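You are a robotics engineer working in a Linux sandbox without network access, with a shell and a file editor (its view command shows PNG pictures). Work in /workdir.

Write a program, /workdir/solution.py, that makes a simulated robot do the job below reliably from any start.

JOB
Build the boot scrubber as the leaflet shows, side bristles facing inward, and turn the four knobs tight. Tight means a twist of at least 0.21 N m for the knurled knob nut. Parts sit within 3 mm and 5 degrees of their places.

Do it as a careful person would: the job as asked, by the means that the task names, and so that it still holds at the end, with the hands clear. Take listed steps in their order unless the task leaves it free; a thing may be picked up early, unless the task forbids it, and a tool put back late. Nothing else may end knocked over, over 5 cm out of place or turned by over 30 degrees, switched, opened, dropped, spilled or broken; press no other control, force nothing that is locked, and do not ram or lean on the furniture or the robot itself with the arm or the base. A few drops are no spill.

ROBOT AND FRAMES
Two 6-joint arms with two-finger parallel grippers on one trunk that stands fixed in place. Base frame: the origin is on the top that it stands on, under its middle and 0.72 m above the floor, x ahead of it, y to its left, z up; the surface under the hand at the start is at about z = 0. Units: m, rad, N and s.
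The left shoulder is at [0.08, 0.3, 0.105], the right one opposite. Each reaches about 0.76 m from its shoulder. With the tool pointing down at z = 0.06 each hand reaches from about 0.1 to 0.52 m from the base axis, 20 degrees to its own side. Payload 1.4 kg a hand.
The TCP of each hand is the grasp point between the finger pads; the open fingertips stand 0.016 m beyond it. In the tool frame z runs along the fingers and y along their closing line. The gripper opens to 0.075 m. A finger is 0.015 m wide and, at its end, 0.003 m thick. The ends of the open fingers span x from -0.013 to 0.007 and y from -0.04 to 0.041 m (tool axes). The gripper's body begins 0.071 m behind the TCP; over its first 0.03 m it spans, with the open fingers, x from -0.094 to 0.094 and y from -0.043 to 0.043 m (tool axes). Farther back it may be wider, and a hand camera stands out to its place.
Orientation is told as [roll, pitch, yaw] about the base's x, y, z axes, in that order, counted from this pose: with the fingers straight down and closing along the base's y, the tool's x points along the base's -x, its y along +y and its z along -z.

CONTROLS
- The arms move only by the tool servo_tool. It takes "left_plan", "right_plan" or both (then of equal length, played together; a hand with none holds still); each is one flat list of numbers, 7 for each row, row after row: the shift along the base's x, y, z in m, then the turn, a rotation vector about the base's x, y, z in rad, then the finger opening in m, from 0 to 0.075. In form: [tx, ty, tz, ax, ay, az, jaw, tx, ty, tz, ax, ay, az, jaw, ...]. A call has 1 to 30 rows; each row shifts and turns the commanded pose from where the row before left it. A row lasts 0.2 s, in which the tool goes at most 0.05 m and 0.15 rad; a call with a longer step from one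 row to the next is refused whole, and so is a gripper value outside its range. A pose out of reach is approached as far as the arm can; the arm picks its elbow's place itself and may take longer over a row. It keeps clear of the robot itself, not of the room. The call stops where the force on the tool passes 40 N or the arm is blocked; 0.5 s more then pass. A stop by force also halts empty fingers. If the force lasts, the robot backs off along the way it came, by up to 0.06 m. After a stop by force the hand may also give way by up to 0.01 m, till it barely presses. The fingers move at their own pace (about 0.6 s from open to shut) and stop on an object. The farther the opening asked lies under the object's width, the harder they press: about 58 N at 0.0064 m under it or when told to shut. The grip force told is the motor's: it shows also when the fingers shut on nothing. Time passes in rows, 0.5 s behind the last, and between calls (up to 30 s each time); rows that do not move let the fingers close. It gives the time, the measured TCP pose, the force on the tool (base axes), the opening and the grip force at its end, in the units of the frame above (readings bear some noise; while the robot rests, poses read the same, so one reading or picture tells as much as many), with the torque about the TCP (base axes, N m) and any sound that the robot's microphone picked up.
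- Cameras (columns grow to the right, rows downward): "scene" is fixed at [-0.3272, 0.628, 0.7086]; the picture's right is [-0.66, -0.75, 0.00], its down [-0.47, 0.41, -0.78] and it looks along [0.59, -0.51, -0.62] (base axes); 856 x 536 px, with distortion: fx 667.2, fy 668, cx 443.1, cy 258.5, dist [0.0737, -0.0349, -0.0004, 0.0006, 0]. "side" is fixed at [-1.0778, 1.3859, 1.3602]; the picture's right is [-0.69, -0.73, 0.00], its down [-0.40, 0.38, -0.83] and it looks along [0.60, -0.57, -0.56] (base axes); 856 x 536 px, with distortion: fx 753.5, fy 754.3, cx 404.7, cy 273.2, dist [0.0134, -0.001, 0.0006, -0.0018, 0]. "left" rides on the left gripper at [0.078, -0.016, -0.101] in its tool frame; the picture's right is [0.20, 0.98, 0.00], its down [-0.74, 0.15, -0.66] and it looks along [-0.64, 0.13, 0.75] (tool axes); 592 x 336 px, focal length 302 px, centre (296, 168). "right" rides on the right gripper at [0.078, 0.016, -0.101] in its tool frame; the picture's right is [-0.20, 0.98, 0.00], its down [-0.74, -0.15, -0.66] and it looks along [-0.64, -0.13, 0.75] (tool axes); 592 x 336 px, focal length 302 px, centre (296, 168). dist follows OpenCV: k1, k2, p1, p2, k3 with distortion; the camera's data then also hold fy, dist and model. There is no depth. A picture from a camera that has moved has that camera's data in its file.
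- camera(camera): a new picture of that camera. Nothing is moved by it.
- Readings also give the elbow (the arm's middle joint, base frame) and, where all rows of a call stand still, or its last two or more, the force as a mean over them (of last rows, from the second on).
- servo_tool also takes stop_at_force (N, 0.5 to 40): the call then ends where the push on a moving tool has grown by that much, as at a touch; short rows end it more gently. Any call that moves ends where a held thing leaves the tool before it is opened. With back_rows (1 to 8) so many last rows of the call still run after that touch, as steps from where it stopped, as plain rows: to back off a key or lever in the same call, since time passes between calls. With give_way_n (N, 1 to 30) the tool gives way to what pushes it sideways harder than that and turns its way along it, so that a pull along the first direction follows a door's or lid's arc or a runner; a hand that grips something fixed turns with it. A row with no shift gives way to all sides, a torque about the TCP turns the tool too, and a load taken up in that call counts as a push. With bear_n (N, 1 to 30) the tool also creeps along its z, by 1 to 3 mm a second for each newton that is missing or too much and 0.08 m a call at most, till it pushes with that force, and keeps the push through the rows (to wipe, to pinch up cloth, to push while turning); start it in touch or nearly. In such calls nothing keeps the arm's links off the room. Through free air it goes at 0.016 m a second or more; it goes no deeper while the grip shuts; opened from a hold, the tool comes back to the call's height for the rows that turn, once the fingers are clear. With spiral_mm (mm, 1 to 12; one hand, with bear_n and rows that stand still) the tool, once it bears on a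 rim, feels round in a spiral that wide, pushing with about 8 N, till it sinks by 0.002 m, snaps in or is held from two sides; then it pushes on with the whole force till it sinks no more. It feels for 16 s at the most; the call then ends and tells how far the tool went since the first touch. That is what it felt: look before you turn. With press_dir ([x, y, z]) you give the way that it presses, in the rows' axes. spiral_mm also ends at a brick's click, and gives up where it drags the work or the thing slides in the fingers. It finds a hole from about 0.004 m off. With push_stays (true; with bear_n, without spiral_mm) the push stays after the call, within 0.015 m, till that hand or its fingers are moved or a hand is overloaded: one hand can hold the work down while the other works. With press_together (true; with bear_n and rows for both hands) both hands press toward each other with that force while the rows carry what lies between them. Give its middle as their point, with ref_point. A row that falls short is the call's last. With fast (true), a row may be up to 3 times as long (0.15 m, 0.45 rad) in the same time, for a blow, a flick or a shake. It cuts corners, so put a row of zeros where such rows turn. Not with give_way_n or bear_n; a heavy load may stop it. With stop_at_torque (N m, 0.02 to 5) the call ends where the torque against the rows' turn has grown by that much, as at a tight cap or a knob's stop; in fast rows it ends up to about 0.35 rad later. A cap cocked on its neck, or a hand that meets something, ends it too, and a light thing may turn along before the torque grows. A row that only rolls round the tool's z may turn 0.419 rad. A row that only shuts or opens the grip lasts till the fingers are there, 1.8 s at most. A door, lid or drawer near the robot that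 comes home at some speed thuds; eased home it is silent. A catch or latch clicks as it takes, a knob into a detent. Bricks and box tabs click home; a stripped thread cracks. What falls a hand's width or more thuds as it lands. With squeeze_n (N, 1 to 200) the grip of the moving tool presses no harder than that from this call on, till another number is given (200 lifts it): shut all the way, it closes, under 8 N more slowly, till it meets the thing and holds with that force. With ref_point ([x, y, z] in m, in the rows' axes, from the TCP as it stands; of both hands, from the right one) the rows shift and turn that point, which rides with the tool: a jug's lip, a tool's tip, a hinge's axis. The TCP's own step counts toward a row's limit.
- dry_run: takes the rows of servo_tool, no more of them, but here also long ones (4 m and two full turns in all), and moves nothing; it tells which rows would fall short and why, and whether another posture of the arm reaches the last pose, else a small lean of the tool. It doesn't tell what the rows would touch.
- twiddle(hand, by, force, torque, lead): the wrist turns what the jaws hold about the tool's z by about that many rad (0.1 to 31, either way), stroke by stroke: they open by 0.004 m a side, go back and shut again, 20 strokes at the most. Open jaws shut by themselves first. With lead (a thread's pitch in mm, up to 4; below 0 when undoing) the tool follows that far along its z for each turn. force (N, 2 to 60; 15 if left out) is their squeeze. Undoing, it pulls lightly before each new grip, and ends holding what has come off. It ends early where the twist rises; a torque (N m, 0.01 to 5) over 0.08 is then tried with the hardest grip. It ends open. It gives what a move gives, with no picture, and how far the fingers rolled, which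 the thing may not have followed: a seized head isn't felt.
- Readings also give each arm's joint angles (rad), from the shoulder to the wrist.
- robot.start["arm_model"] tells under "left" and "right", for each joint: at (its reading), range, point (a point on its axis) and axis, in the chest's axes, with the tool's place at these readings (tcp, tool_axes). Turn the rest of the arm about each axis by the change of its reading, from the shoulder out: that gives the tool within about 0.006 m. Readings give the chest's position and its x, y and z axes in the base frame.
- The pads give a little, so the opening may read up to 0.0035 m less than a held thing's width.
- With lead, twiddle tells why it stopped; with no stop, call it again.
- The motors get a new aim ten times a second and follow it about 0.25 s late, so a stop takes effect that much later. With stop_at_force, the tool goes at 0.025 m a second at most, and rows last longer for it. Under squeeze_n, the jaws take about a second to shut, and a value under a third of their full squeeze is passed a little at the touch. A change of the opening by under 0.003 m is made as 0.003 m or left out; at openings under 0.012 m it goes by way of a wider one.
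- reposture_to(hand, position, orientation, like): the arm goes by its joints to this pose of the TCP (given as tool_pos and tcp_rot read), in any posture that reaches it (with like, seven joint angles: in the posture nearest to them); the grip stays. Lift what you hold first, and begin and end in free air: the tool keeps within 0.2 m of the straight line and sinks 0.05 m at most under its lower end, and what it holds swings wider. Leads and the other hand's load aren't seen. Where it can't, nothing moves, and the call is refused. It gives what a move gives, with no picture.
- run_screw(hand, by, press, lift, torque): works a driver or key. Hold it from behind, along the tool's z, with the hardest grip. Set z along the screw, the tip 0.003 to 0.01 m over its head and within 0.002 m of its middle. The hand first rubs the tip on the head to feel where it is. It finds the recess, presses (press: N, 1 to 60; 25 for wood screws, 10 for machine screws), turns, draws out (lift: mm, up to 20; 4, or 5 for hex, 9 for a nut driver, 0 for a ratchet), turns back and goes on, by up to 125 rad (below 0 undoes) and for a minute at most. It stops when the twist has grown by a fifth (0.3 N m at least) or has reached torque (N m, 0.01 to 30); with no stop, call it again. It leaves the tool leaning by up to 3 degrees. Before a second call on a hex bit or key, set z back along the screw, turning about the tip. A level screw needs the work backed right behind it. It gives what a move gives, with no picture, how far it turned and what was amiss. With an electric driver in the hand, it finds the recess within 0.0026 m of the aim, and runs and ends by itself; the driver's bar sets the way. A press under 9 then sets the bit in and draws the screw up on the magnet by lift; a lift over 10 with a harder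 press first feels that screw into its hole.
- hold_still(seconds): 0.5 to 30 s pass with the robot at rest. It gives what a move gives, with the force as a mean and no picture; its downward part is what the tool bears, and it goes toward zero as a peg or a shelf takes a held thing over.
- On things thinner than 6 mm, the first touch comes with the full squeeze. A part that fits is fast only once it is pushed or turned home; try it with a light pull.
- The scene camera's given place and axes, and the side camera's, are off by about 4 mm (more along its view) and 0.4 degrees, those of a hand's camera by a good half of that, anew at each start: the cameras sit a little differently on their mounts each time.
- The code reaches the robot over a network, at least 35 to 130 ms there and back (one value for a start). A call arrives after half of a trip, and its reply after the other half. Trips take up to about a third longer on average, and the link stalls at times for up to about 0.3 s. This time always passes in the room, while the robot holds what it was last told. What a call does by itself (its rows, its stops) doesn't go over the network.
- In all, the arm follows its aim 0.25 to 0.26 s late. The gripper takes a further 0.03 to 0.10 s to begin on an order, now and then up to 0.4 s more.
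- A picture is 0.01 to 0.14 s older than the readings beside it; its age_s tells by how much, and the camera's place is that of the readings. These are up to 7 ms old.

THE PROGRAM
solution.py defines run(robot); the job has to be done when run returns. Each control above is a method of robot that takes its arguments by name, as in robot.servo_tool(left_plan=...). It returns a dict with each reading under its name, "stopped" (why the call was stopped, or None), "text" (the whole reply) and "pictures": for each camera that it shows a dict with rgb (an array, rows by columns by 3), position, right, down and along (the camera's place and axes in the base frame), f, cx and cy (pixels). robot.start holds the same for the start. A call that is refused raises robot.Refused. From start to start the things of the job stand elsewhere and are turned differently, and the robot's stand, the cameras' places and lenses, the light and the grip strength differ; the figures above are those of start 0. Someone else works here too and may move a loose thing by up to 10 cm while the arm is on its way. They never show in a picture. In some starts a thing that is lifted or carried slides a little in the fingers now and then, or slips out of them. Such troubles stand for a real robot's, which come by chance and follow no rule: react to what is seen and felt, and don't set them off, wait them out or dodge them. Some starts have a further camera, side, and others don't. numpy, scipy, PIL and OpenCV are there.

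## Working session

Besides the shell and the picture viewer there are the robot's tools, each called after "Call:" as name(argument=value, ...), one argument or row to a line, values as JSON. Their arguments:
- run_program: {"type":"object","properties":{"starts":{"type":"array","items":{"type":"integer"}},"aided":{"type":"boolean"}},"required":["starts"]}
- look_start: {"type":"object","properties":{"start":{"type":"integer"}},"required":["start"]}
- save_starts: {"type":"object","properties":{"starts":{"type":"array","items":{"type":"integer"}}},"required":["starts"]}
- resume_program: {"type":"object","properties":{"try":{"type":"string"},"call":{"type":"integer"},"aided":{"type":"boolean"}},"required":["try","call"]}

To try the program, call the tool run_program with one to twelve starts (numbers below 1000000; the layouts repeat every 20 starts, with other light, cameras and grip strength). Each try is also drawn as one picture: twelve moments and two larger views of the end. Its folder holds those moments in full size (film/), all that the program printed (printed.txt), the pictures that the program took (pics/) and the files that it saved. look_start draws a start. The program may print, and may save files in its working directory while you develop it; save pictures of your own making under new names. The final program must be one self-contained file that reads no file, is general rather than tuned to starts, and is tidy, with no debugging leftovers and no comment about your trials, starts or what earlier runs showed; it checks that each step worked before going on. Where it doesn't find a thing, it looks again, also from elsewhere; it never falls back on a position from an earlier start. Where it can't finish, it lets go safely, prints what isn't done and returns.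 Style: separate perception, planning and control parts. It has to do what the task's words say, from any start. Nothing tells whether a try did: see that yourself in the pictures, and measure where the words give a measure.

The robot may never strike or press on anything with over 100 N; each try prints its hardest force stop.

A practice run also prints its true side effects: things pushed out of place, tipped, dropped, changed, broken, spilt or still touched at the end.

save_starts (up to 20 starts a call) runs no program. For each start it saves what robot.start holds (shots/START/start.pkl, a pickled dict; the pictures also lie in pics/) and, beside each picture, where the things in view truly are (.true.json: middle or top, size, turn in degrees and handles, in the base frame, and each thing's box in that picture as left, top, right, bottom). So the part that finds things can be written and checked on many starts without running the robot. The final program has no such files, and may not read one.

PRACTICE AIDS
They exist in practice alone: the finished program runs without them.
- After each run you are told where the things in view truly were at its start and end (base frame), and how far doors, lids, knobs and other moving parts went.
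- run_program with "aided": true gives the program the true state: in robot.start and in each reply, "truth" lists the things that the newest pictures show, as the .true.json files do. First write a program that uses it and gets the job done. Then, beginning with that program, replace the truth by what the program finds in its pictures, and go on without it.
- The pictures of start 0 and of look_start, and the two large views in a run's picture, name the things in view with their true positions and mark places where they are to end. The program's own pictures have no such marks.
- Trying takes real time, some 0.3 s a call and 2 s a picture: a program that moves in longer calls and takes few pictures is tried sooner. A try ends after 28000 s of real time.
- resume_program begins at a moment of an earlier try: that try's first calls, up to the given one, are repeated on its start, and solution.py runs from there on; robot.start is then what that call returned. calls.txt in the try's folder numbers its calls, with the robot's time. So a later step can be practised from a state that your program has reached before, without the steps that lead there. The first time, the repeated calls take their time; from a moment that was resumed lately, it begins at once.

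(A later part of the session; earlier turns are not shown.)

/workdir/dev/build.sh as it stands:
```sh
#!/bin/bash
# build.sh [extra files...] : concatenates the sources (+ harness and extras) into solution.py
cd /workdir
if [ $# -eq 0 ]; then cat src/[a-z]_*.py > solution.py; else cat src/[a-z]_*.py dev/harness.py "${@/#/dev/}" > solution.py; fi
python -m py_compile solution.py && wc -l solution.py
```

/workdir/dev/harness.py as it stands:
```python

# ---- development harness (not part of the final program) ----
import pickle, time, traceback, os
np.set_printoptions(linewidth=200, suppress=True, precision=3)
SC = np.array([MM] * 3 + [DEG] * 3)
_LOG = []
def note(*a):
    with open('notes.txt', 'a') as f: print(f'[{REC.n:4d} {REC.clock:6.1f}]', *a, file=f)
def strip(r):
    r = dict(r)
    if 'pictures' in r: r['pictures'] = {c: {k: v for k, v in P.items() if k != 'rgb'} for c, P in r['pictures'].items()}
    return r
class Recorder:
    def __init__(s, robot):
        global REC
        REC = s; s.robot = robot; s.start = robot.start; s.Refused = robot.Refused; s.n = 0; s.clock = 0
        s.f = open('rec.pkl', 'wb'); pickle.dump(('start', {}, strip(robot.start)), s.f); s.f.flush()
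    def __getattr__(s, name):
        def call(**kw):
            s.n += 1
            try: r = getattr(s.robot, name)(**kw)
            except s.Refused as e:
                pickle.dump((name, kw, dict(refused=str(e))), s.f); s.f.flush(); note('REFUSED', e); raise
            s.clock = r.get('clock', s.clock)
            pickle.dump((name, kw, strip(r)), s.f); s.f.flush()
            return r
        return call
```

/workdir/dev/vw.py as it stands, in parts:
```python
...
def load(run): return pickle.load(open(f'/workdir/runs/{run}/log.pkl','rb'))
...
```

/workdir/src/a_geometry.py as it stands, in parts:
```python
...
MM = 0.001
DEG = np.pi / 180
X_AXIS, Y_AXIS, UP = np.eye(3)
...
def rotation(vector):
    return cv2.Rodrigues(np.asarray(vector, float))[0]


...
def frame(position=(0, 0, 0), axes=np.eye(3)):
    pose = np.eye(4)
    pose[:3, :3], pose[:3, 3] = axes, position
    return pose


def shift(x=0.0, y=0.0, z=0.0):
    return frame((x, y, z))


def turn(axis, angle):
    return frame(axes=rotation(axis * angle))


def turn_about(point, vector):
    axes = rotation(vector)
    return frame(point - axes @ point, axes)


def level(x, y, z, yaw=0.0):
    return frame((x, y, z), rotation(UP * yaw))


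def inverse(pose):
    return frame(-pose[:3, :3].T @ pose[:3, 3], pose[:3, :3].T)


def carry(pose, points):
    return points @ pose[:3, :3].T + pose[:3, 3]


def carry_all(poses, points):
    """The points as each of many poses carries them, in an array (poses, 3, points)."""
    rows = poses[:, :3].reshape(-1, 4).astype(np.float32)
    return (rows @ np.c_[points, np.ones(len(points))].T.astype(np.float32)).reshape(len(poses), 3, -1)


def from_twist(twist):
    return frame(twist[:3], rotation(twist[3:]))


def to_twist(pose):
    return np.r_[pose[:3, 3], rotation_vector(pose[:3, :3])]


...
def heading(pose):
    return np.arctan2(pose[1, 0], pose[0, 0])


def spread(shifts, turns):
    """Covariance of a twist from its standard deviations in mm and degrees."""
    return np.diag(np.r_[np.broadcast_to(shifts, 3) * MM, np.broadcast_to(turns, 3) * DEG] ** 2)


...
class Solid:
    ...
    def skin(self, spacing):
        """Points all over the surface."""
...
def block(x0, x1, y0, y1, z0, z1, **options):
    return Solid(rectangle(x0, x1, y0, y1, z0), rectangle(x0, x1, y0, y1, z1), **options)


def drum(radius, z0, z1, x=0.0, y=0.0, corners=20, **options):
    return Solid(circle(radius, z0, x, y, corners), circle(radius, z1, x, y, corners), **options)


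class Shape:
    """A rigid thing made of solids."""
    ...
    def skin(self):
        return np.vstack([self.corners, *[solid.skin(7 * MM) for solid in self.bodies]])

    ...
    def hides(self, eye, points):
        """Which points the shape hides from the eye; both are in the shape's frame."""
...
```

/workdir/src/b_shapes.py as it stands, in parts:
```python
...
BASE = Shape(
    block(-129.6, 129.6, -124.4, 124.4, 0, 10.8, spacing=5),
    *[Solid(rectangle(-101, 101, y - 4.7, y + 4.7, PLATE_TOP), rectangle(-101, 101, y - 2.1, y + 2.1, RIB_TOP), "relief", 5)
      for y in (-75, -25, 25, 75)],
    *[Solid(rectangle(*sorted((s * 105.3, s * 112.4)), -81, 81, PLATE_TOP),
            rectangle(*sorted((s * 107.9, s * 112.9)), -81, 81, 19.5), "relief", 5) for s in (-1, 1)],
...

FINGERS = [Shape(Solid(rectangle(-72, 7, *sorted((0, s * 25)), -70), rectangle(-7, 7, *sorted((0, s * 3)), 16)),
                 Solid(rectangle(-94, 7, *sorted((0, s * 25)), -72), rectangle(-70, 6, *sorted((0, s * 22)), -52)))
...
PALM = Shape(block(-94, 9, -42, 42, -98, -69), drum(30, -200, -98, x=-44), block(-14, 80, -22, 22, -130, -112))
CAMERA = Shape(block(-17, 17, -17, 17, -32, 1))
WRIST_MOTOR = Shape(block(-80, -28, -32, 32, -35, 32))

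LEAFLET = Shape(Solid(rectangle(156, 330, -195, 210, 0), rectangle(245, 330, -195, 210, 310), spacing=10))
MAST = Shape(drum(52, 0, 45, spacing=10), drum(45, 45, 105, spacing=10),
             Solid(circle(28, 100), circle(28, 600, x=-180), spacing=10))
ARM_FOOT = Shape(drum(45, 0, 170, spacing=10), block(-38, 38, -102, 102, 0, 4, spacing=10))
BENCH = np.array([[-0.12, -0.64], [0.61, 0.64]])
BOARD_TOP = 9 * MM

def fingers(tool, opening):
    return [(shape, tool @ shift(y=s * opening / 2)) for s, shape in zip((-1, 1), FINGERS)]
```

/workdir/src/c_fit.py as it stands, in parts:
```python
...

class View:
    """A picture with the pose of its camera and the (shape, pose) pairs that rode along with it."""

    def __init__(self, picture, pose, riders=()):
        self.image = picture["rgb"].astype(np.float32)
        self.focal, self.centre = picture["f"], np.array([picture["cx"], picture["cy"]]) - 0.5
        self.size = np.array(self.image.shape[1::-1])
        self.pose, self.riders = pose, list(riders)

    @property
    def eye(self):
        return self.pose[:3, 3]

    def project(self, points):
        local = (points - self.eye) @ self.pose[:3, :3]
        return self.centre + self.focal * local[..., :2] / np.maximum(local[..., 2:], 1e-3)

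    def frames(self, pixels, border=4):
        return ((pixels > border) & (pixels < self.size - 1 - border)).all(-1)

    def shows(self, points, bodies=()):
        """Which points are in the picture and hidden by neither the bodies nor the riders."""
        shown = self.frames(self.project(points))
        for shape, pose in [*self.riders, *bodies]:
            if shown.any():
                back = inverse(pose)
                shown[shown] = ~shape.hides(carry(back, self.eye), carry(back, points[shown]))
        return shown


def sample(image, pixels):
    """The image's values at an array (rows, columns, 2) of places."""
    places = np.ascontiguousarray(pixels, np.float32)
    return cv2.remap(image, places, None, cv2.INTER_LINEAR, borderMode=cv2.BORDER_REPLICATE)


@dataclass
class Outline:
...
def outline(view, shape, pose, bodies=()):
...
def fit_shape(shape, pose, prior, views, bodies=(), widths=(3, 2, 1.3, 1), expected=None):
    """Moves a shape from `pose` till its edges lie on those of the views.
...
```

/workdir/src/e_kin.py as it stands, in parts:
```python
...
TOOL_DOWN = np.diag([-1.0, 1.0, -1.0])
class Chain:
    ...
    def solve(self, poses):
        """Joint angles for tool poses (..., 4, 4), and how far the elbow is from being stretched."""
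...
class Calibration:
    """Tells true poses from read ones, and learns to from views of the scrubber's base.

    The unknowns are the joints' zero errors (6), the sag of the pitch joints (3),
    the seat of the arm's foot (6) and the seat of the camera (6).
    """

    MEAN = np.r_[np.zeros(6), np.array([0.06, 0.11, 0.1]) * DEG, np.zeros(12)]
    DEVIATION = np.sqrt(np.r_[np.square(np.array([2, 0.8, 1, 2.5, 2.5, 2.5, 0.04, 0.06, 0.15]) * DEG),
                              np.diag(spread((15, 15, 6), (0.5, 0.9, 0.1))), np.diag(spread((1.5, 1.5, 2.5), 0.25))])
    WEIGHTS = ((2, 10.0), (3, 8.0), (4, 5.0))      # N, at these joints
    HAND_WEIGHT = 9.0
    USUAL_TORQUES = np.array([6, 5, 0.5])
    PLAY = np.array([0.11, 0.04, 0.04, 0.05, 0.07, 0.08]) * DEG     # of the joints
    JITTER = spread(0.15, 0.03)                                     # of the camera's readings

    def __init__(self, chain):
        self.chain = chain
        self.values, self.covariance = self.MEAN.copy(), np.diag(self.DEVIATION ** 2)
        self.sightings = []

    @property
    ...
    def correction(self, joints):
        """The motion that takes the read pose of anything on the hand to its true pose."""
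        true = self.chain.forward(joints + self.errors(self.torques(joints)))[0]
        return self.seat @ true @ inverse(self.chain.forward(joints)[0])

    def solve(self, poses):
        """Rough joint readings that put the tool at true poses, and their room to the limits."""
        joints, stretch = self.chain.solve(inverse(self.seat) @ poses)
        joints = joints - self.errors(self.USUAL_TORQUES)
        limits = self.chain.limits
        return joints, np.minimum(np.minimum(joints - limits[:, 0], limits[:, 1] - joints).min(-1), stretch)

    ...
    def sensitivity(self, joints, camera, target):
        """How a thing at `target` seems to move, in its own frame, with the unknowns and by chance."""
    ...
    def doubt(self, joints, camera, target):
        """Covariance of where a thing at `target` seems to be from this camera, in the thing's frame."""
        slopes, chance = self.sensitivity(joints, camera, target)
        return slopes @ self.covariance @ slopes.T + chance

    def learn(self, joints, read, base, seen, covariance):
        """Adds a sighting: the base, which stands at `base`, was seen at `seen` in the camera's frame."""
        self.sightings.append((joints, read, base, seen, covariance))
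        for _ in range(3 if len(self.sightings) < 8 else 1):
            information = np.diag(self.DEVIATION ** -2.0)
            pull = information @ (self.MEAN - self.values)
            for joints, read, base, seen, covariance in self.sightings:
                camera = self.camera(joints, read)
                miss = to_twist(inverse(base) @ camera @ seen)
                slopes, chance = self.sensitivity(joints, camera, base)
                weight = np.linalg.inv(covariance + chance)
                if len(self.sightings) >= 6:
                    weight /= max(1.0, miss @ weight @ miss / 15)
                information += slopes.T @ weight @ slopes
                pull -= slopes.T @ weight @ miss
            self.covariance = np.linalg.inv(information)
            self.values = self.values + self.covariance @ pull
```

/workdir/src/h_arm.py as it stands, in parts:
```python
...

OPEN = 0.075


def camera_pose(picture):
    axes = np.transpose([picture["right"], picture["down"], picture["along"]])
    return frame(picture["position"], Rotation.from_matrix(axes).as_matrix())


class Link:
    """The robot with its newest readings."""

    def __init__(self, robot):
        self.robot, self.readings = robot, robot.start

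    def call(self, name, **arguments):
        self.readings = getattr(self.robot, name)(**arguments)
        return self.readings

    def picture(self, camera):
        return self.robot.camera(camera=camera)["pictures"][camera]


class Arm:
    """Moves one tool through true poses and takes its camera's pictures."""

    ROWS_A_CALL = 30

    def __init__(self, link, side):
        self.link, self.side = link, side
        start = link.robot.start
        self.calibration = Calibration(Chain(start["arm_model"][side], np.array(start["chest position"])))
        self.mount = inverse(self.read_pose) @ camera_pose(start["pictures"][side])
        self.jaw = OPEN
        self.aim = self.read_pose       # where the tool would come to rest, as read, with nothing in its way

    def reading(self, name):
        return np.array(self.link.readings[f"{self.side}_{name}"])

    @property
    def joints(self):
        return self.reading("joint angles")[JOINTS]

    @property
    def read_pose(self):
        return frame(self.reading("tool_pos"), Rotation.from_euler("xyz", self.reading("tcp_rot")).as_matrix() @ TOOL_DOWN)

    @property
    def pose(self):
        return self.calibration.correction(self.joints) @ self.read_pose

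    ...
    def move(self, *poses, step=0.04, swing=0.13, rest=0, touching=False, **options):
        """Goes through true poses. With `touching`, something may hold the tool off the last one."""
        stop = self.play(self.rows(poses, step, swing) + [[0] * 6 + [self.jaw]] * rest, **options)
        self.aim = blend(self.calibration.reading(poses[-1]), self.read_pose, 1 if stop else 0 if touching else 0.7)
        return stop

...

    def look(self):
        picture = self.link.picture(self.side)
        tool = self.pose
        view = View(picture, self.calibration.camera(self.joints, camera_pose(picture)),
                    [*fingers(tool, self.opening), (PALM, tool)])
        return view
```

```bash
cd /workdir; python - <<'E'
p='src/c_fit.py'; s=open(p).read()
a=s.index('class View:'); b=s.index('    @property\n    def eye')
s=s[:a]+'''def camera_pose(picture):
    axes = np.transpose([picture["right"], picture["down"], picture["along"]])
    return frame(picture["position"], Rotation.from_matrix(axes).as_matrix())


def sample(image, pixels):
    """The image's values at an array (rows, columns, 2) of places."""
    places = np.ascontiguousarray(pixels, np.float32)
    return cv2.remap(image, places, None, cv2.INTER_LINEAR, borderMode=cv2.BORDER_REPLICATE)


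def edge_field(image, blur):
    """Edges as complex numbers that turn twice as fast as they do, so that texture cancels out."""
    image = np.log(cv2.GaussianBlur(image, (0, 0), 0.7) + 15)
    slopes = (cv2.Sobel(image, -1, 1, 0) + 1j * cv2.Sobel(image, -1, 0, 1)) / 8
    edges = (slopes ** 2).mean(2)
    edges /= np.abs(edges) + 0.035 ** 2
    return cv2.GaussianBlur(edges.real, (0, 0), blur) + 1j * cv2.GaussianBlur(edges.imag, (0, 0), blur)


class View:
    """A picture with the pose of its camera and the (shape, pose) pairs that rode along with it."""

    def __init__(self, picture, pose, riders=()):
        self.image = picture["rgb"].astype(np.float32)
        self.focal, self.centre = picture["f"], np.array([picture["cx"], picture["cy"]]) - 0.5
        self.size = np.array(self.image.shape[1::-1])
        self.pose, self.riders = pose, list(riders)
        if "dist" in picture:
            lens, ideal = (np.c_[[self.focal, 0, 0], [0, fy, 0], [*self.centre, 1]] for fy in (picture["fy"], self.focal))
            self.image = cv2.undistort(self.image, lens, np.array(picture["dist"]), None, ideal)

'''+s[b:]
s=s.replace('''        return shown


def sample(image, pixels):
    """The image's values at an array (rows, columns, 2) of places."""
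    places = np.ascontiguousarray(pixels, np.float32)
    return cv2.remap(image, places, None, cv2.INTER_LINEAR, borderMode=cv2.BORDER_REPLICATE)
''','''        return shown

    @cached_property
    def clear(self):
        """For each pixel, 1 if it looks past the riders and 0 if not."""
        columns, rows = np.meshgrid(*[np.arange(3, size, 6) for size in self.size])
        rays = np.c_[(np.c_[columns.ravel(), rows.ravel()] - self.centre) / self.focal, np.ones(rows.size)]
        shown = self.shows(carry(self.pose, rays)).reshape(rows.shape).astype(np.float32)
        return cv2.resize(cv2.erode(shown, None), tuple(self.size))
''')
open(p,'w').write(s)
p='src/h_arm.py'; s=open(p).read()
a=s.index('def camera_pose'); b=s.index('class Link')
s=s[:a]+s[b:]
open(p,'w').write(s)
E
cat > src/d_find.py <<'E'
# =============================================================================
# Perception: searching pictures for things
# =============================================================================

def tint(hue, leeway, saturation):
    """A function that tells for each pixel of an HSV image how well it has this colour."""
    def likeness(image):
        miss = np.abs((image[..., 0] - hue + 180) % 360 - 180)
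        return np.clip(2 - miss / leeway, 0, 1) * np.clip(3 * image[..., 1] / saturation - 2, 0, 1)
    return likeness


GREEN = tint(135, 30, 0.35)


def snap(view, shape, pose, reach):
    """The pose near the given one, up to `reach` pixels off in the picture, that matches its edges best."""
    line = outline(view, shape, pose)
    if len(line.points) < 10:
        return pose
    edges = edge_field(view.image, 1.5) * view.clear
    steps = np.arange(-reach, reach + 1, 3)
    shifts = np.stack(np.meshgrid(steps, steps), -1).reshape(-1, 1, 2)
    best = -np.inf
    for angle in np.arange(-8, 9, 2) * DEG:
        roll = rotation(UP * angle)
        pixels = (line.pixels - view.centre) @ roll[:2, :2].T + view.centre + shifts
        wanted = line.weights * (line.normals @ roll[:2, :2].T @ [1, 1j]) ** 2
        scores = sample(edges.real, pixels) @ wanted.real + sample(edges.imag, pixels) @ wanted.imag
        if scores.max() > best:
            right, down = shifts[scores.argmax(), 0] / view.focal * 0.9
            best, motion = scores.max(), rotation([-down, right, 0]) @ roll
    return view.pose @ frame(axes=motion) @ inverse(view.pose) @ pose


class Chart:
    """Views laid over each other as if seen from above, to look for a shape at every place and heading."""

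    CELL = 2 * MM
    STOREY = 4 * MM

    def __init__(self, views, area):
        self.views = views
        self.size = [fft.next_fast_len(int(extent / self.CELL)) for extent in area[1] - area[0]]
        self.grid = area[0] + self.CELL * np.stack(np.meshgrid(*map(np.arange, self.size), indexing="ij"), -1)
        self.layers, self.spectra = {}, {}

    def layer(self, storey):
        """The edges and the colours (HSV) at one height."""
        if storey not in self.layers:
            points = np.dstack([self.grid, np.full(self.size, storey * self.STOREY)])
            edges, colours, total = 0, 0, 1e-3
            for view in self.views:
                pixels, rays = view.project(points), view.eye - points
                distance = np.linalg.norm(rays, axis=-1)
                weight = (sample(view.clear, pixels) * (rays[..., 2] / distance ** 2) ** 2).astype(np.float32)
                image = sample(view.image, pixels)
                edges = edges + weight * edge_field(image, 0.8)
                colours, total = colours + weight[..., None] * image, total + weight
            self.layers[storey] = edges / total, cv2.cvtColor(colours / total[..., None], cv2.COLOR_RGB2HSV)
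        return self.layers[storey]

    def spectrum(self, storey, colour):
        if (storey, colour) not in self.spectra:
            edges, colours = self.layer(storey)
            self.spectra[storey, colour] = fft.fft2(colour(colours) if colour else edges)
        return self.spectra[storey, colour]

    def match(self, points, values, colour=None):
        """For a stencil of values at points: how well it fits the edges, or a colour, when shifted to each place."""
        storeys = np.round(points[:, 2] / self.STOREY).astype(int)
        cells = np.round(points[:, :2] / self.CELL).astype(int) % self.size
        total = 0
        for storey in np.unique(storeys):
            stencil = np.zeros(self.size, np.complex64)
            np.add.at(stencil, tuple(cells[storeys == storey].T), values[storeys == storey])
            total = total + self.spectrum(storey, colour) * fft.fft2(stencil).conj()
        return fft.ifft2(total).real / np.abs(values).sum()

    def scores(self, shape, rest, headings, colour):
        """At each place the best score of the shape, lying as at `rest` but turned, and the heading that has it."""
        sky = carry(inverse(rest), 10 * UP)
        sharp = (shape.faces * shape.flanks).sum(1) < 0.8
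        upward = np.maximum(shape.faces @ rest[2, :3], shape.flanks @ rest[2, :3]) > 0.1
        outer = (shape.faces @ rest[2, :3] > 0) != (shape.flanks @ rest[2, :3] > 0)
        seen = ((sharp & upward) | outer) & ~shape.hides(sky, shape.points)
        rim, along = carry(rest, shape.points[seen]), shape.steps[seen] @ rest[:3, :3].T
        across = along[:, 0] + 1j * along[:, 1]
        across = across ** 2 / (np.abs(across) + 1e-9)
        top = carry(rest, shape.skin[~shape.hides(sky, shape.skin)])
        top[:, 2] = np.median(top[:, 2])
        best, which = np.full(self.size, -np.inf), np.zeros(self.size)
        for angle in headings:
            spin = turn(UP, angle)
            score = self.match(carry(spin, rim), across * np.exp(-2j * angle))
            score *= self.match(carry(spin, top), np.ones(len(top)), colour)
            which[score > best] = angle
            best = np.maximum(best, score)
        return best, which

    def peaks(self, shape, rest, headings, colour, count):
        """The best places, as (score, pose)."""
        best, which = self.scores(shape, rest, headings, colour)
        cells = np.argwhere(best >= cv2.dilate(best, np.ones((9, 9), np.uint8)))
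        cells = sorted(map(tuple, cells), key=lambda cell: -best[cell])[:count]
        return [(best[cell], level(*self.grid[cell], 0, which[cell]) @ rest) for cell in cells]


E
cat > dev/t7.py <<'E'
from core import *
for s in range(20):
    st=pickle.load(open(f'/workdir/shots/{s}/start.pkl','rb')); t=time.process_time()
    P=st['pictures']['scene']; v=View(P,camera_pose(P))
    ch=Chart([v],np.array([[0,-.35],[.62,.45]]))
    pk=ch.peaks(BASE,np.eye(4),np.arange(-90,90,3)*DEG,GREEN,3)
    o=[]
    for sc,T in pk:
        f=fit_shape(BASE,T,spread((6,6,1),(.2,.2,2)),[v],widths=(3,2,1.3,1))
        o.append(f'{sc:.3f} {T[:2,3]/MM} {heading(T)/DEG:.0f} -> {f.support:.2f} {np.round(f.pose[:3,3]/MM)} {heading(f.pose)/DEG:.1f}')
    print(s,round(time.process_time()-t,1),' | '.join(o[:2]))
E
cd dev; python t7.py
```

```text
0 0.9 0.347 [328.  62.] 0 -> 0.67 [331.  59.   0.] -0.0 | 0.290 [330.  12.] 0 -> 0.46 [331.   9.   0.] 0.1
1 0.9 0.108 [316.  50.] -3 -> 0.36 [318.  49.  -1.] -2.4 | 0.095 [320. 102.] -3 -> 0.38 [320. 100.  -0.] -2.9
2 0.9 0.026 [324.  58.] 0 -> 0.41 [328.  56.  -0.] -0.4 | 0.020 [ 302. -106.] -15 -> 0.22 [ 305. -109.    0.] -13.9
3 0.9 0.246 [330.  56.] 0 -> 0.63 [331.  56.   1.] 0.2 | 0.172 [330.   6.] 0 -> 0.39 [331.   5.  -0.] 0.5
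4 1.1 0.167 [324.  66.] 0 -> 0.51 [327.  65.  -0.] -0.1 | 0.120 [324. 116.] 0 -> 0.35 [326. 115.  -0.] -0.2
5 1.0 0.148 [314.  62.] 0 -> 0.55 [318.  59.  -0.] -0.3 | 0.128 [314.  12.] 0 -> 0.38 [317.  10.  -0.] 0.0
6 0.9 0.189 [320.  58.] 0 -> 0.56 [323.  56.  -1.] -0.0 | 0.130 [320.   8.] 0 -> 0.37 [323.   6.  -0.] 0.0
7 0.9 0.246 [320.  50.] 0 -> 0.61 [322.  49.  -0.] -0.3 | 0.187 [320.   2.] 0 -> 0.43 [322.  -0.  -0.] 0.0
8 0.9 0.141 [326.  76.] 0 -> 0.57 [330.  75.  -1.] 0.4 | 0.099 [324. 124.] 3 -> 0.39 [326. 125.   0.] 2.0
9 0.8 0.207 [316.  58.] 0 -> 0.76 [319.  54.  -1.] -0.0 | 0.185 [316.  10.] 0 -> 0.61 [319.   5.  -1.] -0.0
10 0.8 0.094 [314.  68.] 0 -> 0.48 [318.  67.  -0.] 0.2 | 0.088 [314.  20.] 0 -> 0.35 [317.  17.  -0.] 0.5
11 0.8 0.355 [328.  62.] 0 -> 0.81 [326.  62.   0.] -0.1 | 0.233 [328.  12.] 0 -> 0.49 [326.  12.  -0.] -0.2
12 0.8 0.088 [308.  42.] 0 -> 0.51 [312.  41.   0.] -0.5 | 0.068 [308.  -6.] 0 -> 0.32 [311.  -9.   0.] -0.6
13 0.8 0.054 [334.  62.] 0 -> 0.47 [334.  60.   0.] -0.0 | 0.049 [330. -36.] 0 -> 0.37 [334. -40.   1.] -0.4
14 0.8 0.183 [314.  66.] 0 -> 0.62 [317.  63.  -1.] 0.0 | 0.143 [314.  16.] 0 -> 0.45 [317.  14.  -0.] 0.4
15 0.9 0.196 [314.  62.] 0 -> 0.54 [319.  60.  -0.] 0.5 | 0.136 [314.  14.] 0 -> 0.37 [318.  11.  -0.] 0.1
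16 0.8 0.345 [372.  58.] 0 -> 0.87 [375.  57.   0.] -0.4 | 0.216 [372. 102.] 0 -> 0.58 [375. 107.   0.] -0.3
17 0.8 0.246 [326.  66.] 0 -> 0.62 [329.  65.  -1.] -0.1 | 0.184 [326.  18.] 0 -> 0.42 [328.  16.  -0.] -0.0
18 0.8 0.161 [322.  58.] 0 -> 0.62 [326.  54.  -1.] -0.2 | 0.155 [322.   8.] 0 -> 0.47 [326.   4.  -0.] -0.0
19 0.9 0.052 [314.  58.] 3 -> 0.33 [317.  55.   0.] 1.5 | 0.041 [300. -60.] -15 -> 0.18 [300. -62.  -0.] -14.5
```

```bash
cd /workdir; python - <<'E'
p='src/b_shapes.py'; s=open(p).read()
s=s.replace('''WRIST_MOTOR = Shape(block(-80, -28, -32, 32, -35, 32))
''','''WRIST = Shape(drum(82, -200, -131, x=-44, spacing=10))
''')
s=s.replace('''ARM_FOOT = Shape(drum(45, 0, 170, spacing=10), block(-38, 38, -102, 102, 0, 4, spacing=10))
BENCH = np.array([[-0.12, -0.64], [0.61, 0.64]])
''','''ARM_FOOT = Shape(drum(45, 0, 350, spacing=10), block(-38, 38, -102, 102, 0, 4, spacing=10))
BENCH = np.array([[-0.13, -0.65], [0.62, 0.65]])
WALLS = Shape(block(645, 700, -750, 750, 0, 900, spacing=200), block(-300, 700, -750, -675, 0, 900, spacing=200))
''')
open(p,'w').write(s)
p='src/e_kin.py'; s=open(p).read()
s=s.replace("spread((15, 15, 6), (0.5, 0.9, 0.1))","spread((20, 20, 6), (0.5, 0.9, 0.1))")
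a=s.index('    def learn(')
s=s[:a]+'''    def learn(self, base):
        """Fits the unknowns to the sightings of the base, which stands at `base`."""
        for _ in range(3):
            information = np.diag(self.DEVIATION ** -2.0)
            pull = information @ (self.MEAN - self.values)
            for joints, read, seen, covariance in self.sightings:
                camera = self.camera(joints, read)
                miss = to_twist(inverse(base) @ camera @ seen)
                slopes, chance = self.sensitivity(joints, camera, base)
                weight = np.linalg.inv(covariance + chance)
                if len(self.sightings) >= 6:
                    weight /= max(1.0, miss @ weight @ miss / 15)
                information += slopes.T @ weight @ slopes
                pull -= slopes.T @ weight @ miss
            self.covariance = np.linalg.inv(information)
            self.values = self.values + self.covariance @ pull


'''
s=s.replace("        self.sightings = []\n","        self.sightings = []     # (joints, camera as read, base in the camera's frame, its covariance)\n")
open(p,'w').write(s)
E
cat > src/f_plan.py <<'E'
# =============================================================================
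# Planning: free room, routes and places to look from
# =============================================================================

class Terrain:
    """The heights of bodies over the bench. What is free stays free when it rises."""

    CELL = 2 * MM
    LOW, HIGH = np.array([-0.25, -0.75]), np.array([0.7, 0.75])
    MARGINS = np.array([0, 2, 4, 6, 10, 14, 20, 30]) * MM

    def __init__(self, bodies):
        self.size = np.round((self.HIGH - self.LOW) / self.CELL).astype(int)
        heights = np.full(self.size, -1, np.float32)
        for shape, pose in bodies:
            for solid in shape.bodies:
                cells = np.clip((carry(pose, solid.corners)[:, :2] - self.LOW) / self.CELL, 0, self.size - 1).astype(int)
                window = tuple(slice(low, high + 1) for low, high in zip(cells.min(0), cells.max(0)))
                x, y = (low + (index[..., None] + 0.5) * self.CELL for low, index in zip(self.LOW, np.ogrid[window]))
                a, b, c, d = (solid.planes @ inverse(pose)).T
                c = np.where(np.abs(c) < 1e-6, 1e-6, c)
                levels = -(a * x + b * y + d) / c
                top, bottom = levels[..., c > 0].min(-1), levels[..., c < 0].max(-1)
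                heights[window] = np.maximum(heights[window], np.where(top > bottom, top, -1))
        kernels = itertools.cycle([cv2.getStructuringElement(kind, (3, 3)) for kind in (cv2.MORPH_RECT, cv2.MORPH_CROSS)])
        self.maps = [heights]
        for width in np.diff(self.MARGINS):
            for _ in range(round(width / self.CELL)):
                heights = cv2.dilate(heights, next(kernels))
            self.maps.append(heights)
        self.maps = np.reshape(self.maps, (len(self.maps), -1))

    def room(self, poses, points):
        """For each pose: the least room, up to the widest margin, that the points it carries have."""
        rooms = np.full(len(poses), self.MARGINS[-1])
        for first in range(0, len(poses), 200):
            x, y, z = carry_all(poses[first:first + 200], points).transpose(1, 0, 2)
            rows, columns = (np.clip(((place - np.float32(low)) / self.CELL).astype(np.int32), 0, size - 1)
                             for place, low, size in zip((x, y), self.LOW, self.size))
            cells = rows * self.size[1] + columns
            near = np.nonzero(z - self.maps[-1][cells] < self.MARGINS[-1])
            spare = np.minimum(z[near] - self.maps[:, cells[near]], self.MARGINS[:, None]).max(0)
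            np.minimum.at(rooms, first + near[0], spare)
        return rooms


def lowest(poses, points):
    return carry_all(poses, points)[:, 2].min(1)


class Reach:
    """Where one arm can put its hand, and how it gets there."""

    PACE = np.array([0.12, 0.12, 0.12, 0.14, 0.14, 0.14])     # rad of each joint in a row
    CRUISING_HEIGHT = 0.045

    def __init__(self, calibration, mount):
        self.calibration, self.mount = calibration, mount
        back = np.vstack([PALM.skin, WRIST.skin])
        back = back[(back[:, 2] > -0.14) | (np.arange(len(back)) % 4 == 0)]
        self.body = np.vstack([back, carry(mount, CAMERA.skin)])
        self.corners = np.vstack([PALM.corners, WRIST.corners, carry(mount, CAMERA.corners)])
        self.high = calibration.solve(shift(0.25, 0, 0.2) @ frame(calibration.chain.foot) @ turn(Y_AXIS, -25 * DEG)
                                      @ frame(axes=TOOL_DOWN))[0]
        self.random = np.random.default_rng(0)
        self.lookouts = self.scatter(40000)

    def hand(self, opening):
        """Points all over the hand, in the tool's frame."""
        return np.vstack([self.body, *[carry(pose, shape.skin) for shape, pose in fingers(np.eye(4), opening)]])

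    def scatter(self, count):
        """Those of so many random poses, well above the bench, that the tool reaches with ease."""
        bearing, radius, height, yaw, lean, towards = self.random.uniform(
            (-1.4, 0.12, 0.09, -np.pi, 0, -np.pi), (1.4, 0.52, 0.3, np.pi, 1.0, np.pi), (count, 6)).T
        poses = np.tile(np.eye(4), (count, 1, 1))
        leaning = Rotation.from_rotvec(lean[:, None] * np.c_[np.cos(towards), np.sin(towards), 0 * lean])
        poses[:, :3, :3] = (leaning * Rotation.from_rotvec(yaw[:, None] * UP)).as_matrix() @ TOOL_DOWN
        poses[:, :2, 3] = self.calibration.chain.foot[:2] + radius[:, None] * np.c_[np.cos(bearing), np.sin(bearing)]
        poses[:, 2, 3] = height
        return poses[(self.calibration.solve(poses)[1] > 0.25) & (lowest(poses, self.corners) > 0.1)]

    def effort(self, start, ends):
        """About how many rows it takes from one set of joint angles to others."""
        return np.abs((ends - start) / self.PACE).max(-1)

    def route(self, start, goal, points, terrain, margin=0.02):
        """Tool poses that lead from joint angles to a pose, keeping the points on the hand clear; None if none do."""
        end = self.calibration.solve(goal)[0]

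        def raised(joints, share):
            return joints + share * (self.high - joints) * [0, 1, 1, 1, 1, 0]

        def rooms(path):
            poses = np.array([self.calibration.tool(joints) for joints in path])
            return poses, np.minimum(terrain.room(poses, points), lowest(poses, points) - self.CRUISING_HEIGHT)

        def length(stops):
            return sum(self.effort(a, b) + 0.01 * np.abs(b - a).sum() for a, b in zip(stops, stops[1:]))

        shares = (0, 0.25, 0.5, 1)
        options = [[start, raised(start, a), raised(end, b), end] for a in shares for b in shares]
        for first, second in self.calibration.solve(self.random.choice(self.lookouts, (60, 2)))[0]:
            options += [[start, first, end], [start, raised(start, 0.5), second, raised(end, 0.5), end]]
        at_ends = rooms([start, end])[1] - 0.002
        for stops in sorted(options[:16], key=length) + sorted(options[16:], key=length):
            path = np.vstack([np.linspace(a, b, int(1.5 * self.effort(a, b)) + 2)[1:] for a, b in zip(stops, stops[1:])])
            poses, room = rooms(path)
            away = np.array([self.effort(start, path), self.effort(end, path)])
            if (room >= np.minimum(margin, (at_ends[:, None] + 0.002 * away).min(0))).all():
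                return [*poses[:-1], goal]
        return None

    def sights(self, points, view):
        """How well each lookout shows each point, judged by a view of this hand with its fingers open."""
        cameras = np.linalg.inv(self.lookouts @ self.mount)
        x, y, depth = carry_all(cameras, points).transpose(1, 0, 2)
        pixels = view.centre + view.focal * np.stack([x, y], -1) / np.maximum(depth, 1e-3)[..., None]
        clear = cv2.erode(view.clear * 1, np.ones((21, 21)), borderValue=0)
        distance = np.sqrt(x ** 2 + y ** 2 + depth ** 2)
        steepness = ((self.lookouts @ self.mount)[:, 2, 3, None] - points[:, 2]) / distance
        return sample(clear, np.clip(pixels, -9, 999)) * np.clip(steepness * 2.5 - 1.1, 0, 1) * np.clip(1.9 - distance / 0.28, 0, 1)

    def best_lookouts(self, merits, terrain, margin, count=1):
        """The indices of the best lookouts that have room."""
        order = np.argsort(-merits)[:300]
        return order[terrain.room(self.lookouts[order], self.hand(OPEN)) >= margin][:count]


E
python - <<'E'
p='/workdir/src/h_arm.py'; s=open(p).read()
s=s.replace("OPEN = 0.075\n\n\n","")
s=s.replace("        self.jaw = OPEN\n","        self.reach = Reach(self.calibration, self.mount)\n        self.jaw = OPEN\n")
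a=s.index('    def look(self)')
s=s[:a]+'''    def look(self):
        picture = self.link.picture(self.side)
        tool = self.pose
        return View(picture, self.calibration.camera(self.joints, camera_pose(picture)),
                    [*fingers(tool, self.opening), (PALM, tool)])


'''
open(p,'w').write(s)
p='/workdir/src/b_shapes.py'; s=open(p).read()
s=s.replace("FINGERS = [","OPEN = 0.075\nFINGERS = [")
open(p,'w').write(s)
E
cat > dev/x4.py <<'E'
def travel(a, goal, bodies, margin=0.02):
    t = time.process_time()
    path = a.reach.route(a.joints, goal, a.reach.hand(a.jaw), Terrain(bodies), margin)
    assert path is not None
    stop = a.move(*path)
    note('travel', a.side, goal[:3, 3] / MM, len(path), stop, round(time.process_time() - t, 2))
def run(robot):
    link = Link(Recorder(robot)); arms = [Arm(link, h) for h in ('left', 'right')]
    note('cpu', time.process_time(), len(arms[0].reach.lookouts))
    P = robot.start['pictures']['scene']; v = View(P, camera_pose(P))
    base = Chart([v], np.array([[0, -.35], [.62, .45]])).peaks(BASE, np.eye(4), np.arange(-90, 90, 3) * DEG, GREEN, 1)[0][1]
    note('base', base[:3, 3] / MM, heading(base) / DEG)
    def fixtures(): return [(BASE, base), (LEAFLET, base), (MAST, np.eye(4)), (WALLS, np.eye(4))] + [(ARM_FOOT, shift(*a.calibration.chain.foot[:2])) for a in arms]
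    for a in arms: a.sample = a.look()
    def park(a): travel(a, turn_about(a.calibration.chain.foot, UP * np.sign(a.calibration.chain.foot[1]) * 0.7) @ a.calibration.tool(a.reach.high), fixtures())
    for a in arms: a.move(shift(z=0.05) @ turn_about(a.pose[:3, 3], -Y_AXIS * .3) @ a.pose)
    for a in arms:
        cal, reach = a.calibration, a.reach
        share = reach.sights(carry(base, BASE.points[::12]), a.sample).mean(1); joints = cal.solve(reach.lookouts)[0]
        for k in range(8):
            terrain = Terrain(fixtures())
            cand = reach.best_lookouts(np.minimum(share, .45) + 0.2 * reach.random.random(len(share)), terrain, 0.03, 60)
            cand = [i for i in cand if k > 1 or reach.lookouts[i][2, 3] > 0.19]
            def gain(i):
                s, ch = cal.sensitivity(joints[i], reach.lookouts[i] @ a.mount, base); n = ch + spread(.3, .08)
                return np.linalg.slogdet(s @ cal.covariance @ s.T + n)[1] - np.linalg.slogdet(n)[1] - 0.06 * reach.effort(a.joints, joints[i])
            i = max(cand, key=gain); travel(a, reach.lookouts[i], fixtures(), 0.028)
            v = a.look(); D = cal.doubt(a.joints, v.pose, base)
            T = snap(v, BASE, base, 66 if k == 0 else 45) if k < 4 else base
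            f = fit_shape(BASE, T, D + spread(2, .5), [v], widths=(6, 4, 3, 2, 1.3, 1, 1), expected=base)
            note('sight', a.side, k, round(share[i], 2), round(f.support, 2), round(f.amount), to_twist(inverse(base) @ f.pose) / SC, np.sqrt(np.diag(D)) / SC)
            if f.support > 0.5:
                cal.sightings.append((a.joints, inverse(cal.correction(a.joints)) @ v.pose @ inverse(from_twist(cal.values[15:])), inverse(v.pose) @ f.pose, np.linalg.inv(f.information + np.eye(6)))); cal.learn(base)
        park(a)
    feet = [carry(a.calibration.seat, a.calibration.chain.foot) for a in arms]; d = feet[0] - feet[1]
    stand = level(*np.mean(feet, 0)[:2], 0, np.arctan2(-d[0], d[1])) @ shift(-arms[0].calibration.chain.foot[0])
    base = inverse(stand) @ base
    note('recentred', base[:3, 3] / MM, heading(base) / DEG, 'feet', np.linalg.norm(d) / MM)
    for a in arms: a.calibration.learn(base); note(a.calibration.values / np.r_[[DEG] * 9, SC, SC])
    out = dict(base=base, views=[], cal={a.side: (a.calibration.values, a.calibration.covariance, a.calibration.sightings) for a in arms})
    for a in arms:
        cal, reach = a.calibration, a.reach; s = np.sign(cal.chain.foot[1]); terrain = Terrain(fixtures())
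        g = np.stack(np.meshgrid(np.arange(0.1, 0.57, 0.025), s * np.arange(0.07, 0.6, 0.025), [0.02]), -1).reshape(-1, 3)
        g = g[terrain.room(np.array([frame(p) for p in g - [0, 0, .015]]), np.zeros((1, 3))) > 0]
        S = reach.sights(g, a.sample); need = np.ones(len(g)); joints = cal.solve(reach.lookouts)[0]
        for k in range(7):
            i = reach.best_lookouts(S @ need * (1 - 0.008 * reach.effort(a.joints, joints)), terrain, 0.03)[0]
            travel(a, reach.lookouts[i], fixtures()); v = a.look(); need = need * (1 - 0.6 * S[i]); note('need', need.mean(), np.percentile(need, [50, 90, 99]))
            out['views'].append((a.side, REC.n, v.pose, a.pose, a.opening, a.joints))
        park(a)
    pickle.dump(out, open('survey.pkl', 'wb')); note('cpu', time.process_time())
E
bash dev/build.sh x4.py
```

```text
972 solution.py
```

Call:
run_program(
  starts=[0,11],
)

```text
start 0: the program crashed; ended at 32 s after 17 calls; force stops 0; side effects: none; picture: runs/010_start0/film.png
truly, at the start (base frame, m): scrubber base middle [0.325, 0.058, 0.064], turned -90.0 degrees; red sole brush middle [0.28, 0.233, 0.029], turned -90.0 degrees; red sole brush middle [0.28, 0.301, 0.029], turned -90.0 degrees; red sole brush middle [0.28, 0.369, 0.029], turned -90.0 degrees; scraper bar middle [0.28, 0.434, 0.023], turned 0.0 degrees; scraper bar middle [0.28, 0.49, 0.023], turned 0.0 degrees; spacer sleeve middle [0.509, 0.372, 0.009], turned 93.0 degrees; spacer sleeve middle [0.507, 0.333, 0.009], turned -98.0 degrees; spacer sleeve middle [0.416, 0.376, 0.021], turned 26.0 degrees; spacer sleeve middle [0.457, 0.503, 0.021], turned -119.0 degrees; blue side brush middle [0.28, -0.124, 0.025], turned -90.0 degrees; blue side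 brush middle [0.28, -0.204, 0.025], turned 90.0 degrees; yellow side brush middle [0.28, -0.284, 0.025], turned -90.0 degrees; yellow side brush middle [0.28, -0.364, 0.025], turned 90.0 degrees; knurled knob nut middle [0.445, -0.132, 0.022], turned -90.0 degrees; knurled knob nut middle [0.445, -0.202, 0.022], turned -90.0 degrees
truly, at the end (base frame, m): scrubber base middle [0.325, 0.058, 0.064], turned -90.0 degrees; red sole brush middle [0.28, 0.233, 0.029], turned -90.0 degrees; red sole brush middle [0.28, 0.301, 0.029], turned -90.0 degrees; red sole brush middle [0.28, 0.369, 0.029], turned -90.0 degrees; scraper bar middle [0.28, 0.434, 0.023], turned 0.0 degrees; scraper bar middle [0.28, 0.49, 0.023], turned 0.0 degrees; spacer sleeve middle [0.509, 0.372, 0.009], turned 93.0 degrees; spacer sleeve middle [0.507, 0.333, 0.009], turned -98.0 degrees; spacer sleeve middle [0.416, 0.376, 0.021], turned 26.0 degrees; spacer sleeve middle [0.457, 0.503, 0.021], turned -119.0 degrees; blue side brush middle [0.28, -0.124, 0.025], turned -90.0 degrees; blue side brush middle [0.28, -0.204, 0.025], turned 90.0 degrees; yellow side brush middle [0.28, -0.284, 0.025], turned -90.0 degrees; yellow side brush middle [0.28, -0.364, 0.025], turned 90.0 degrees; knurled knob nut middle [0.445, -0.132, 0.022], turned -90.0 degrees; knurled knob nut middle [0.445, -0.202, 0.022], turned -90.0 degrees
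Traceback (most recent call last):
  File "solution.py", line 948, in run
    i = max(cand, key=gain); travel(a, reach.lookouts[i], fixtures(), 0.028)
                             ~~~~~~^^^^^^^^^^^^^^^^^^^^^^^^^^^^^^^^^^^^^^^^^
  File "solution.py", line 925, in travel
    assert path is not None
           ^^^^^^^^^^^^^^^^
AssertionError

start 11: the program crashed; ended at 36 s after 17 calls; force stops 0; side effects: none; picture: runs/010_start11/film.png
truly, at the start (base frame, m): scrubber base middle [0.325, 0.058, 0.064], turned -90.0 degrees; red sole brush middle [0.28, 0.233, 0.029], turned -90.0 degrees; red sole brush middle [0.28, 0.301, 0.029], turned -90.0 degrees; red sole brush middle [0.28, 0.369, 0.029], turned -90.0 degrees; scraper bar middle [0.28, 0.434, 0.023], turned 0.0 degrees; scraper bar middle [0.28, 0.49, 0.023], turned 0.0 degrees; spacer sleeve middle [0.441, 0.324, 0.021], turned -124.0 degrees; spacer sleeve middle [0.486, 0.395, 0.021], turned 33.0 degrees; spacer sleeve middle [0.44, 0.466, 0.021], turned 74.0 degrees; spacer sleeve middle [0.478, 0.504, 0.021], turned 31.0 degrees; blue side brush middle [0.28, -0.124, 0.025], turned -90.0 degrees; blue side brush middle [0.28, -0.204, 0.025], turned 90.0 degrees; yellow side brush middle [0.28, -0.284, 0.025], turned -90.0 degrees; yellow side brush middle [0.258, -0.398, 0.025], turned 110.0 degrees; knurled knob nut middle [0.445, -0.132, 0.022], turned -90.0 degrees; knurled knob nut middle [0.445, -0.202, 0.022], turned -90.0 degrees
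truly, at the end (base frame, m): scrubber base middle [0.325, 0.058, 0.064], turned -90.0 degrees; red sole brush middle [0.28, 0.233, 0.029], turned -90.0 degrees; red sole brush middle [0.28, 0.301, 0.029], turned -90.0 degrees; red sole brush middle [0.28, 0.369, 0.029], turned -90.0 degrees; scraper bar middle [0.28, 0.434, 0.023], turned 0.0 degrees; scraper bar middle [0.28, 0.49, 0.023], turned 0.0 degrees; spacer sleeve middle [0.441, 0.324, 0.021], turned -124.0 degrees; spacer sleeve middle [0.486, 0.395, 0.021], turned 33.0 degrees; spacer sleeve middle [0.44, 0.466, 0.021], turned 74.0 degrees; spacer sleeve middle [0.478, 0.504, 0.021], turned 31.0 degrees; blue side brush middle [0.28, -0.124, 0.025], turned -90.0 degrees; blue side brush middle [0.28, -0.204, 0.025], turned 90.0 degrees; yellow side brush middle [0.28, -0.284, 0.025], turned -90.0 degrees; yellow side brush middle [0.258, -0.398, 0.025], turned 110.0 degrees; knurled knob nut middle [0.445, -0.132, 0.022], turned -90.0 degrees; knurled knob nut middle [0.445, -0.202, 0.022], turned -90.0 degrees
Traceback (most recent call last):
  File "solution.py", line 948, in run
    i = max(cand, key=gain); travel(a, reach.lookouts[i], fixtures(), 0.028)
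                             ~~~~~~^^^^^^^^^^^^^^^^^^^^^^^^^^^^^^^^^^^^^^^^^
  File "solution.py", line 925, in travel
    assert path is not None
           ^^^^^^^^^^^^^^^^
AssertionError
```

```bash
cd /workdir; cat runs/010_start0/notes.txt runs/010_start11/notes.txt; cd dev; python rec.py 010_start0
```

```text
[   0    0.0] cpu 1.388782264 4121
[   0    0.0] base [328.  62.   0.] 0.0
[   5    6.4] travel left [235.944 102.89  201.729] 9 None 0.03
[   6    6.4] sight left 0 0.41 0.87 645 [-3.251 -3.679 -1.656  0.97  -1.052 -1.147] [28.902 26.76  13.344  2.565  3.36   2.821]
[   7   12.7] travel left [301.111   2.937 230.233] 23 None 0.1
[   8   12.7] sight left 1 0.21 0.92 266 [-0.824  3.733  1.466 -0.005 -0.257  0.487] [ 6.307 10.98   4.088  2.261  0.629  0.494]
[   9   15.7] travel left [334.963  23.329 137.602] 10 None 0.04
[  10   15.7] sight left 2 0.35 0.92 491 [ 4.577  0.229 -1.169  0.048  0.056 -0.028] [2.467 1.511 1.286 0.352 0.266 0.222]
[  12   25.4] travel left [368.818 254.65  144.994] 39 None 0.13
[  13   25.4] sight left 3 0.31 0.89 565 [-1.259  2.112  0.097  0.245 -0.05   0.029] [1.963 1.366 1.373 0.218 0.257 0.16 ]
[  14   29.7] travel left [263.2   -12.352 220.573] 25 None 0.07
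[  15   29.7] sight left 4 0.33 0.89 541 [-1.504  1.308  0.035  0.031  0.411 -0.022] [1.148 1.392 1.044 0.214 0.184 0.169]
[  16   31.9] travel left [372.294 -59.716 155.312] 14 None 0.03
[  17   31.9] sight left 5 0.34 0.93 573 [-0.136  1.261 -0.148  0.227  0.3    0.061] [0.805 0.883 0.634 0.122 0.142 0.156]
[   0    0.0] cpu 1.539988816 4119
[   0    0.0] base [328.  62.   0.] 0.0
[   5    7.8] travel left [235.644 102.79  201.729] 18 None 0.05
[   6    7.8] sight left 0 0.41 0.86 605 [-7.597 -8.604 -0.724 -0.859  1.193  0.588] [28.938 26.787 13.318  2.567  3.36   2.819]
[   7   13.4] travel left [289.853  -6.91  207.006] 17 None 0.05
[   8   13.4] sight left 1 0.23 0.92 228 [-2.771 -4.416 -0.367 -0.782 -0.495  0.279] [ 6.074 10.14   4.652  2.153  0.691  0.44 ]
[  10   22.4] travel left [368.518 254.55  144.994] 32 None 0.13
[  11   22.4] sight left 2 0.31 0.9 594 [-2.554  2.548 -2.89   0.402  0.254 -0.14 ] [2.456 1.727 2.093 0.263 0.324 0.189]
[  12   26.4] travel left [371.994 -59.816 155.312] 21 None 0.06
[  13   26.4] sight left 3 0.34 0.92 578 [-0.154  3.191 -0.188  0.199  0.303  0.197] [1.121 2.208 1.386 0.174 0.23  0.172]
[  14   28.8] travel left [262.9   -12.452 220.573] 14 None 0.04
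[  15   28.8] sight left 4 0.32 0.89 540 [-0.152  0.175 -0.074 -0.085  0.199  0.184] [0.981 1.059 0.955 0.193 0.136 0.163]
[  16   35.7] travel left [209.623 151.522 101.555] 39 None 0.09
[  17   35.7] sight left 5 0.26 0.9 359 [ 0.591  0.129  0.263  0.301  0.19  -0.098] [0.948 1.015 0.626 0.144 0.15  0.161]
[1, 2, 6, 8, 10, 13, 15, 17]
```

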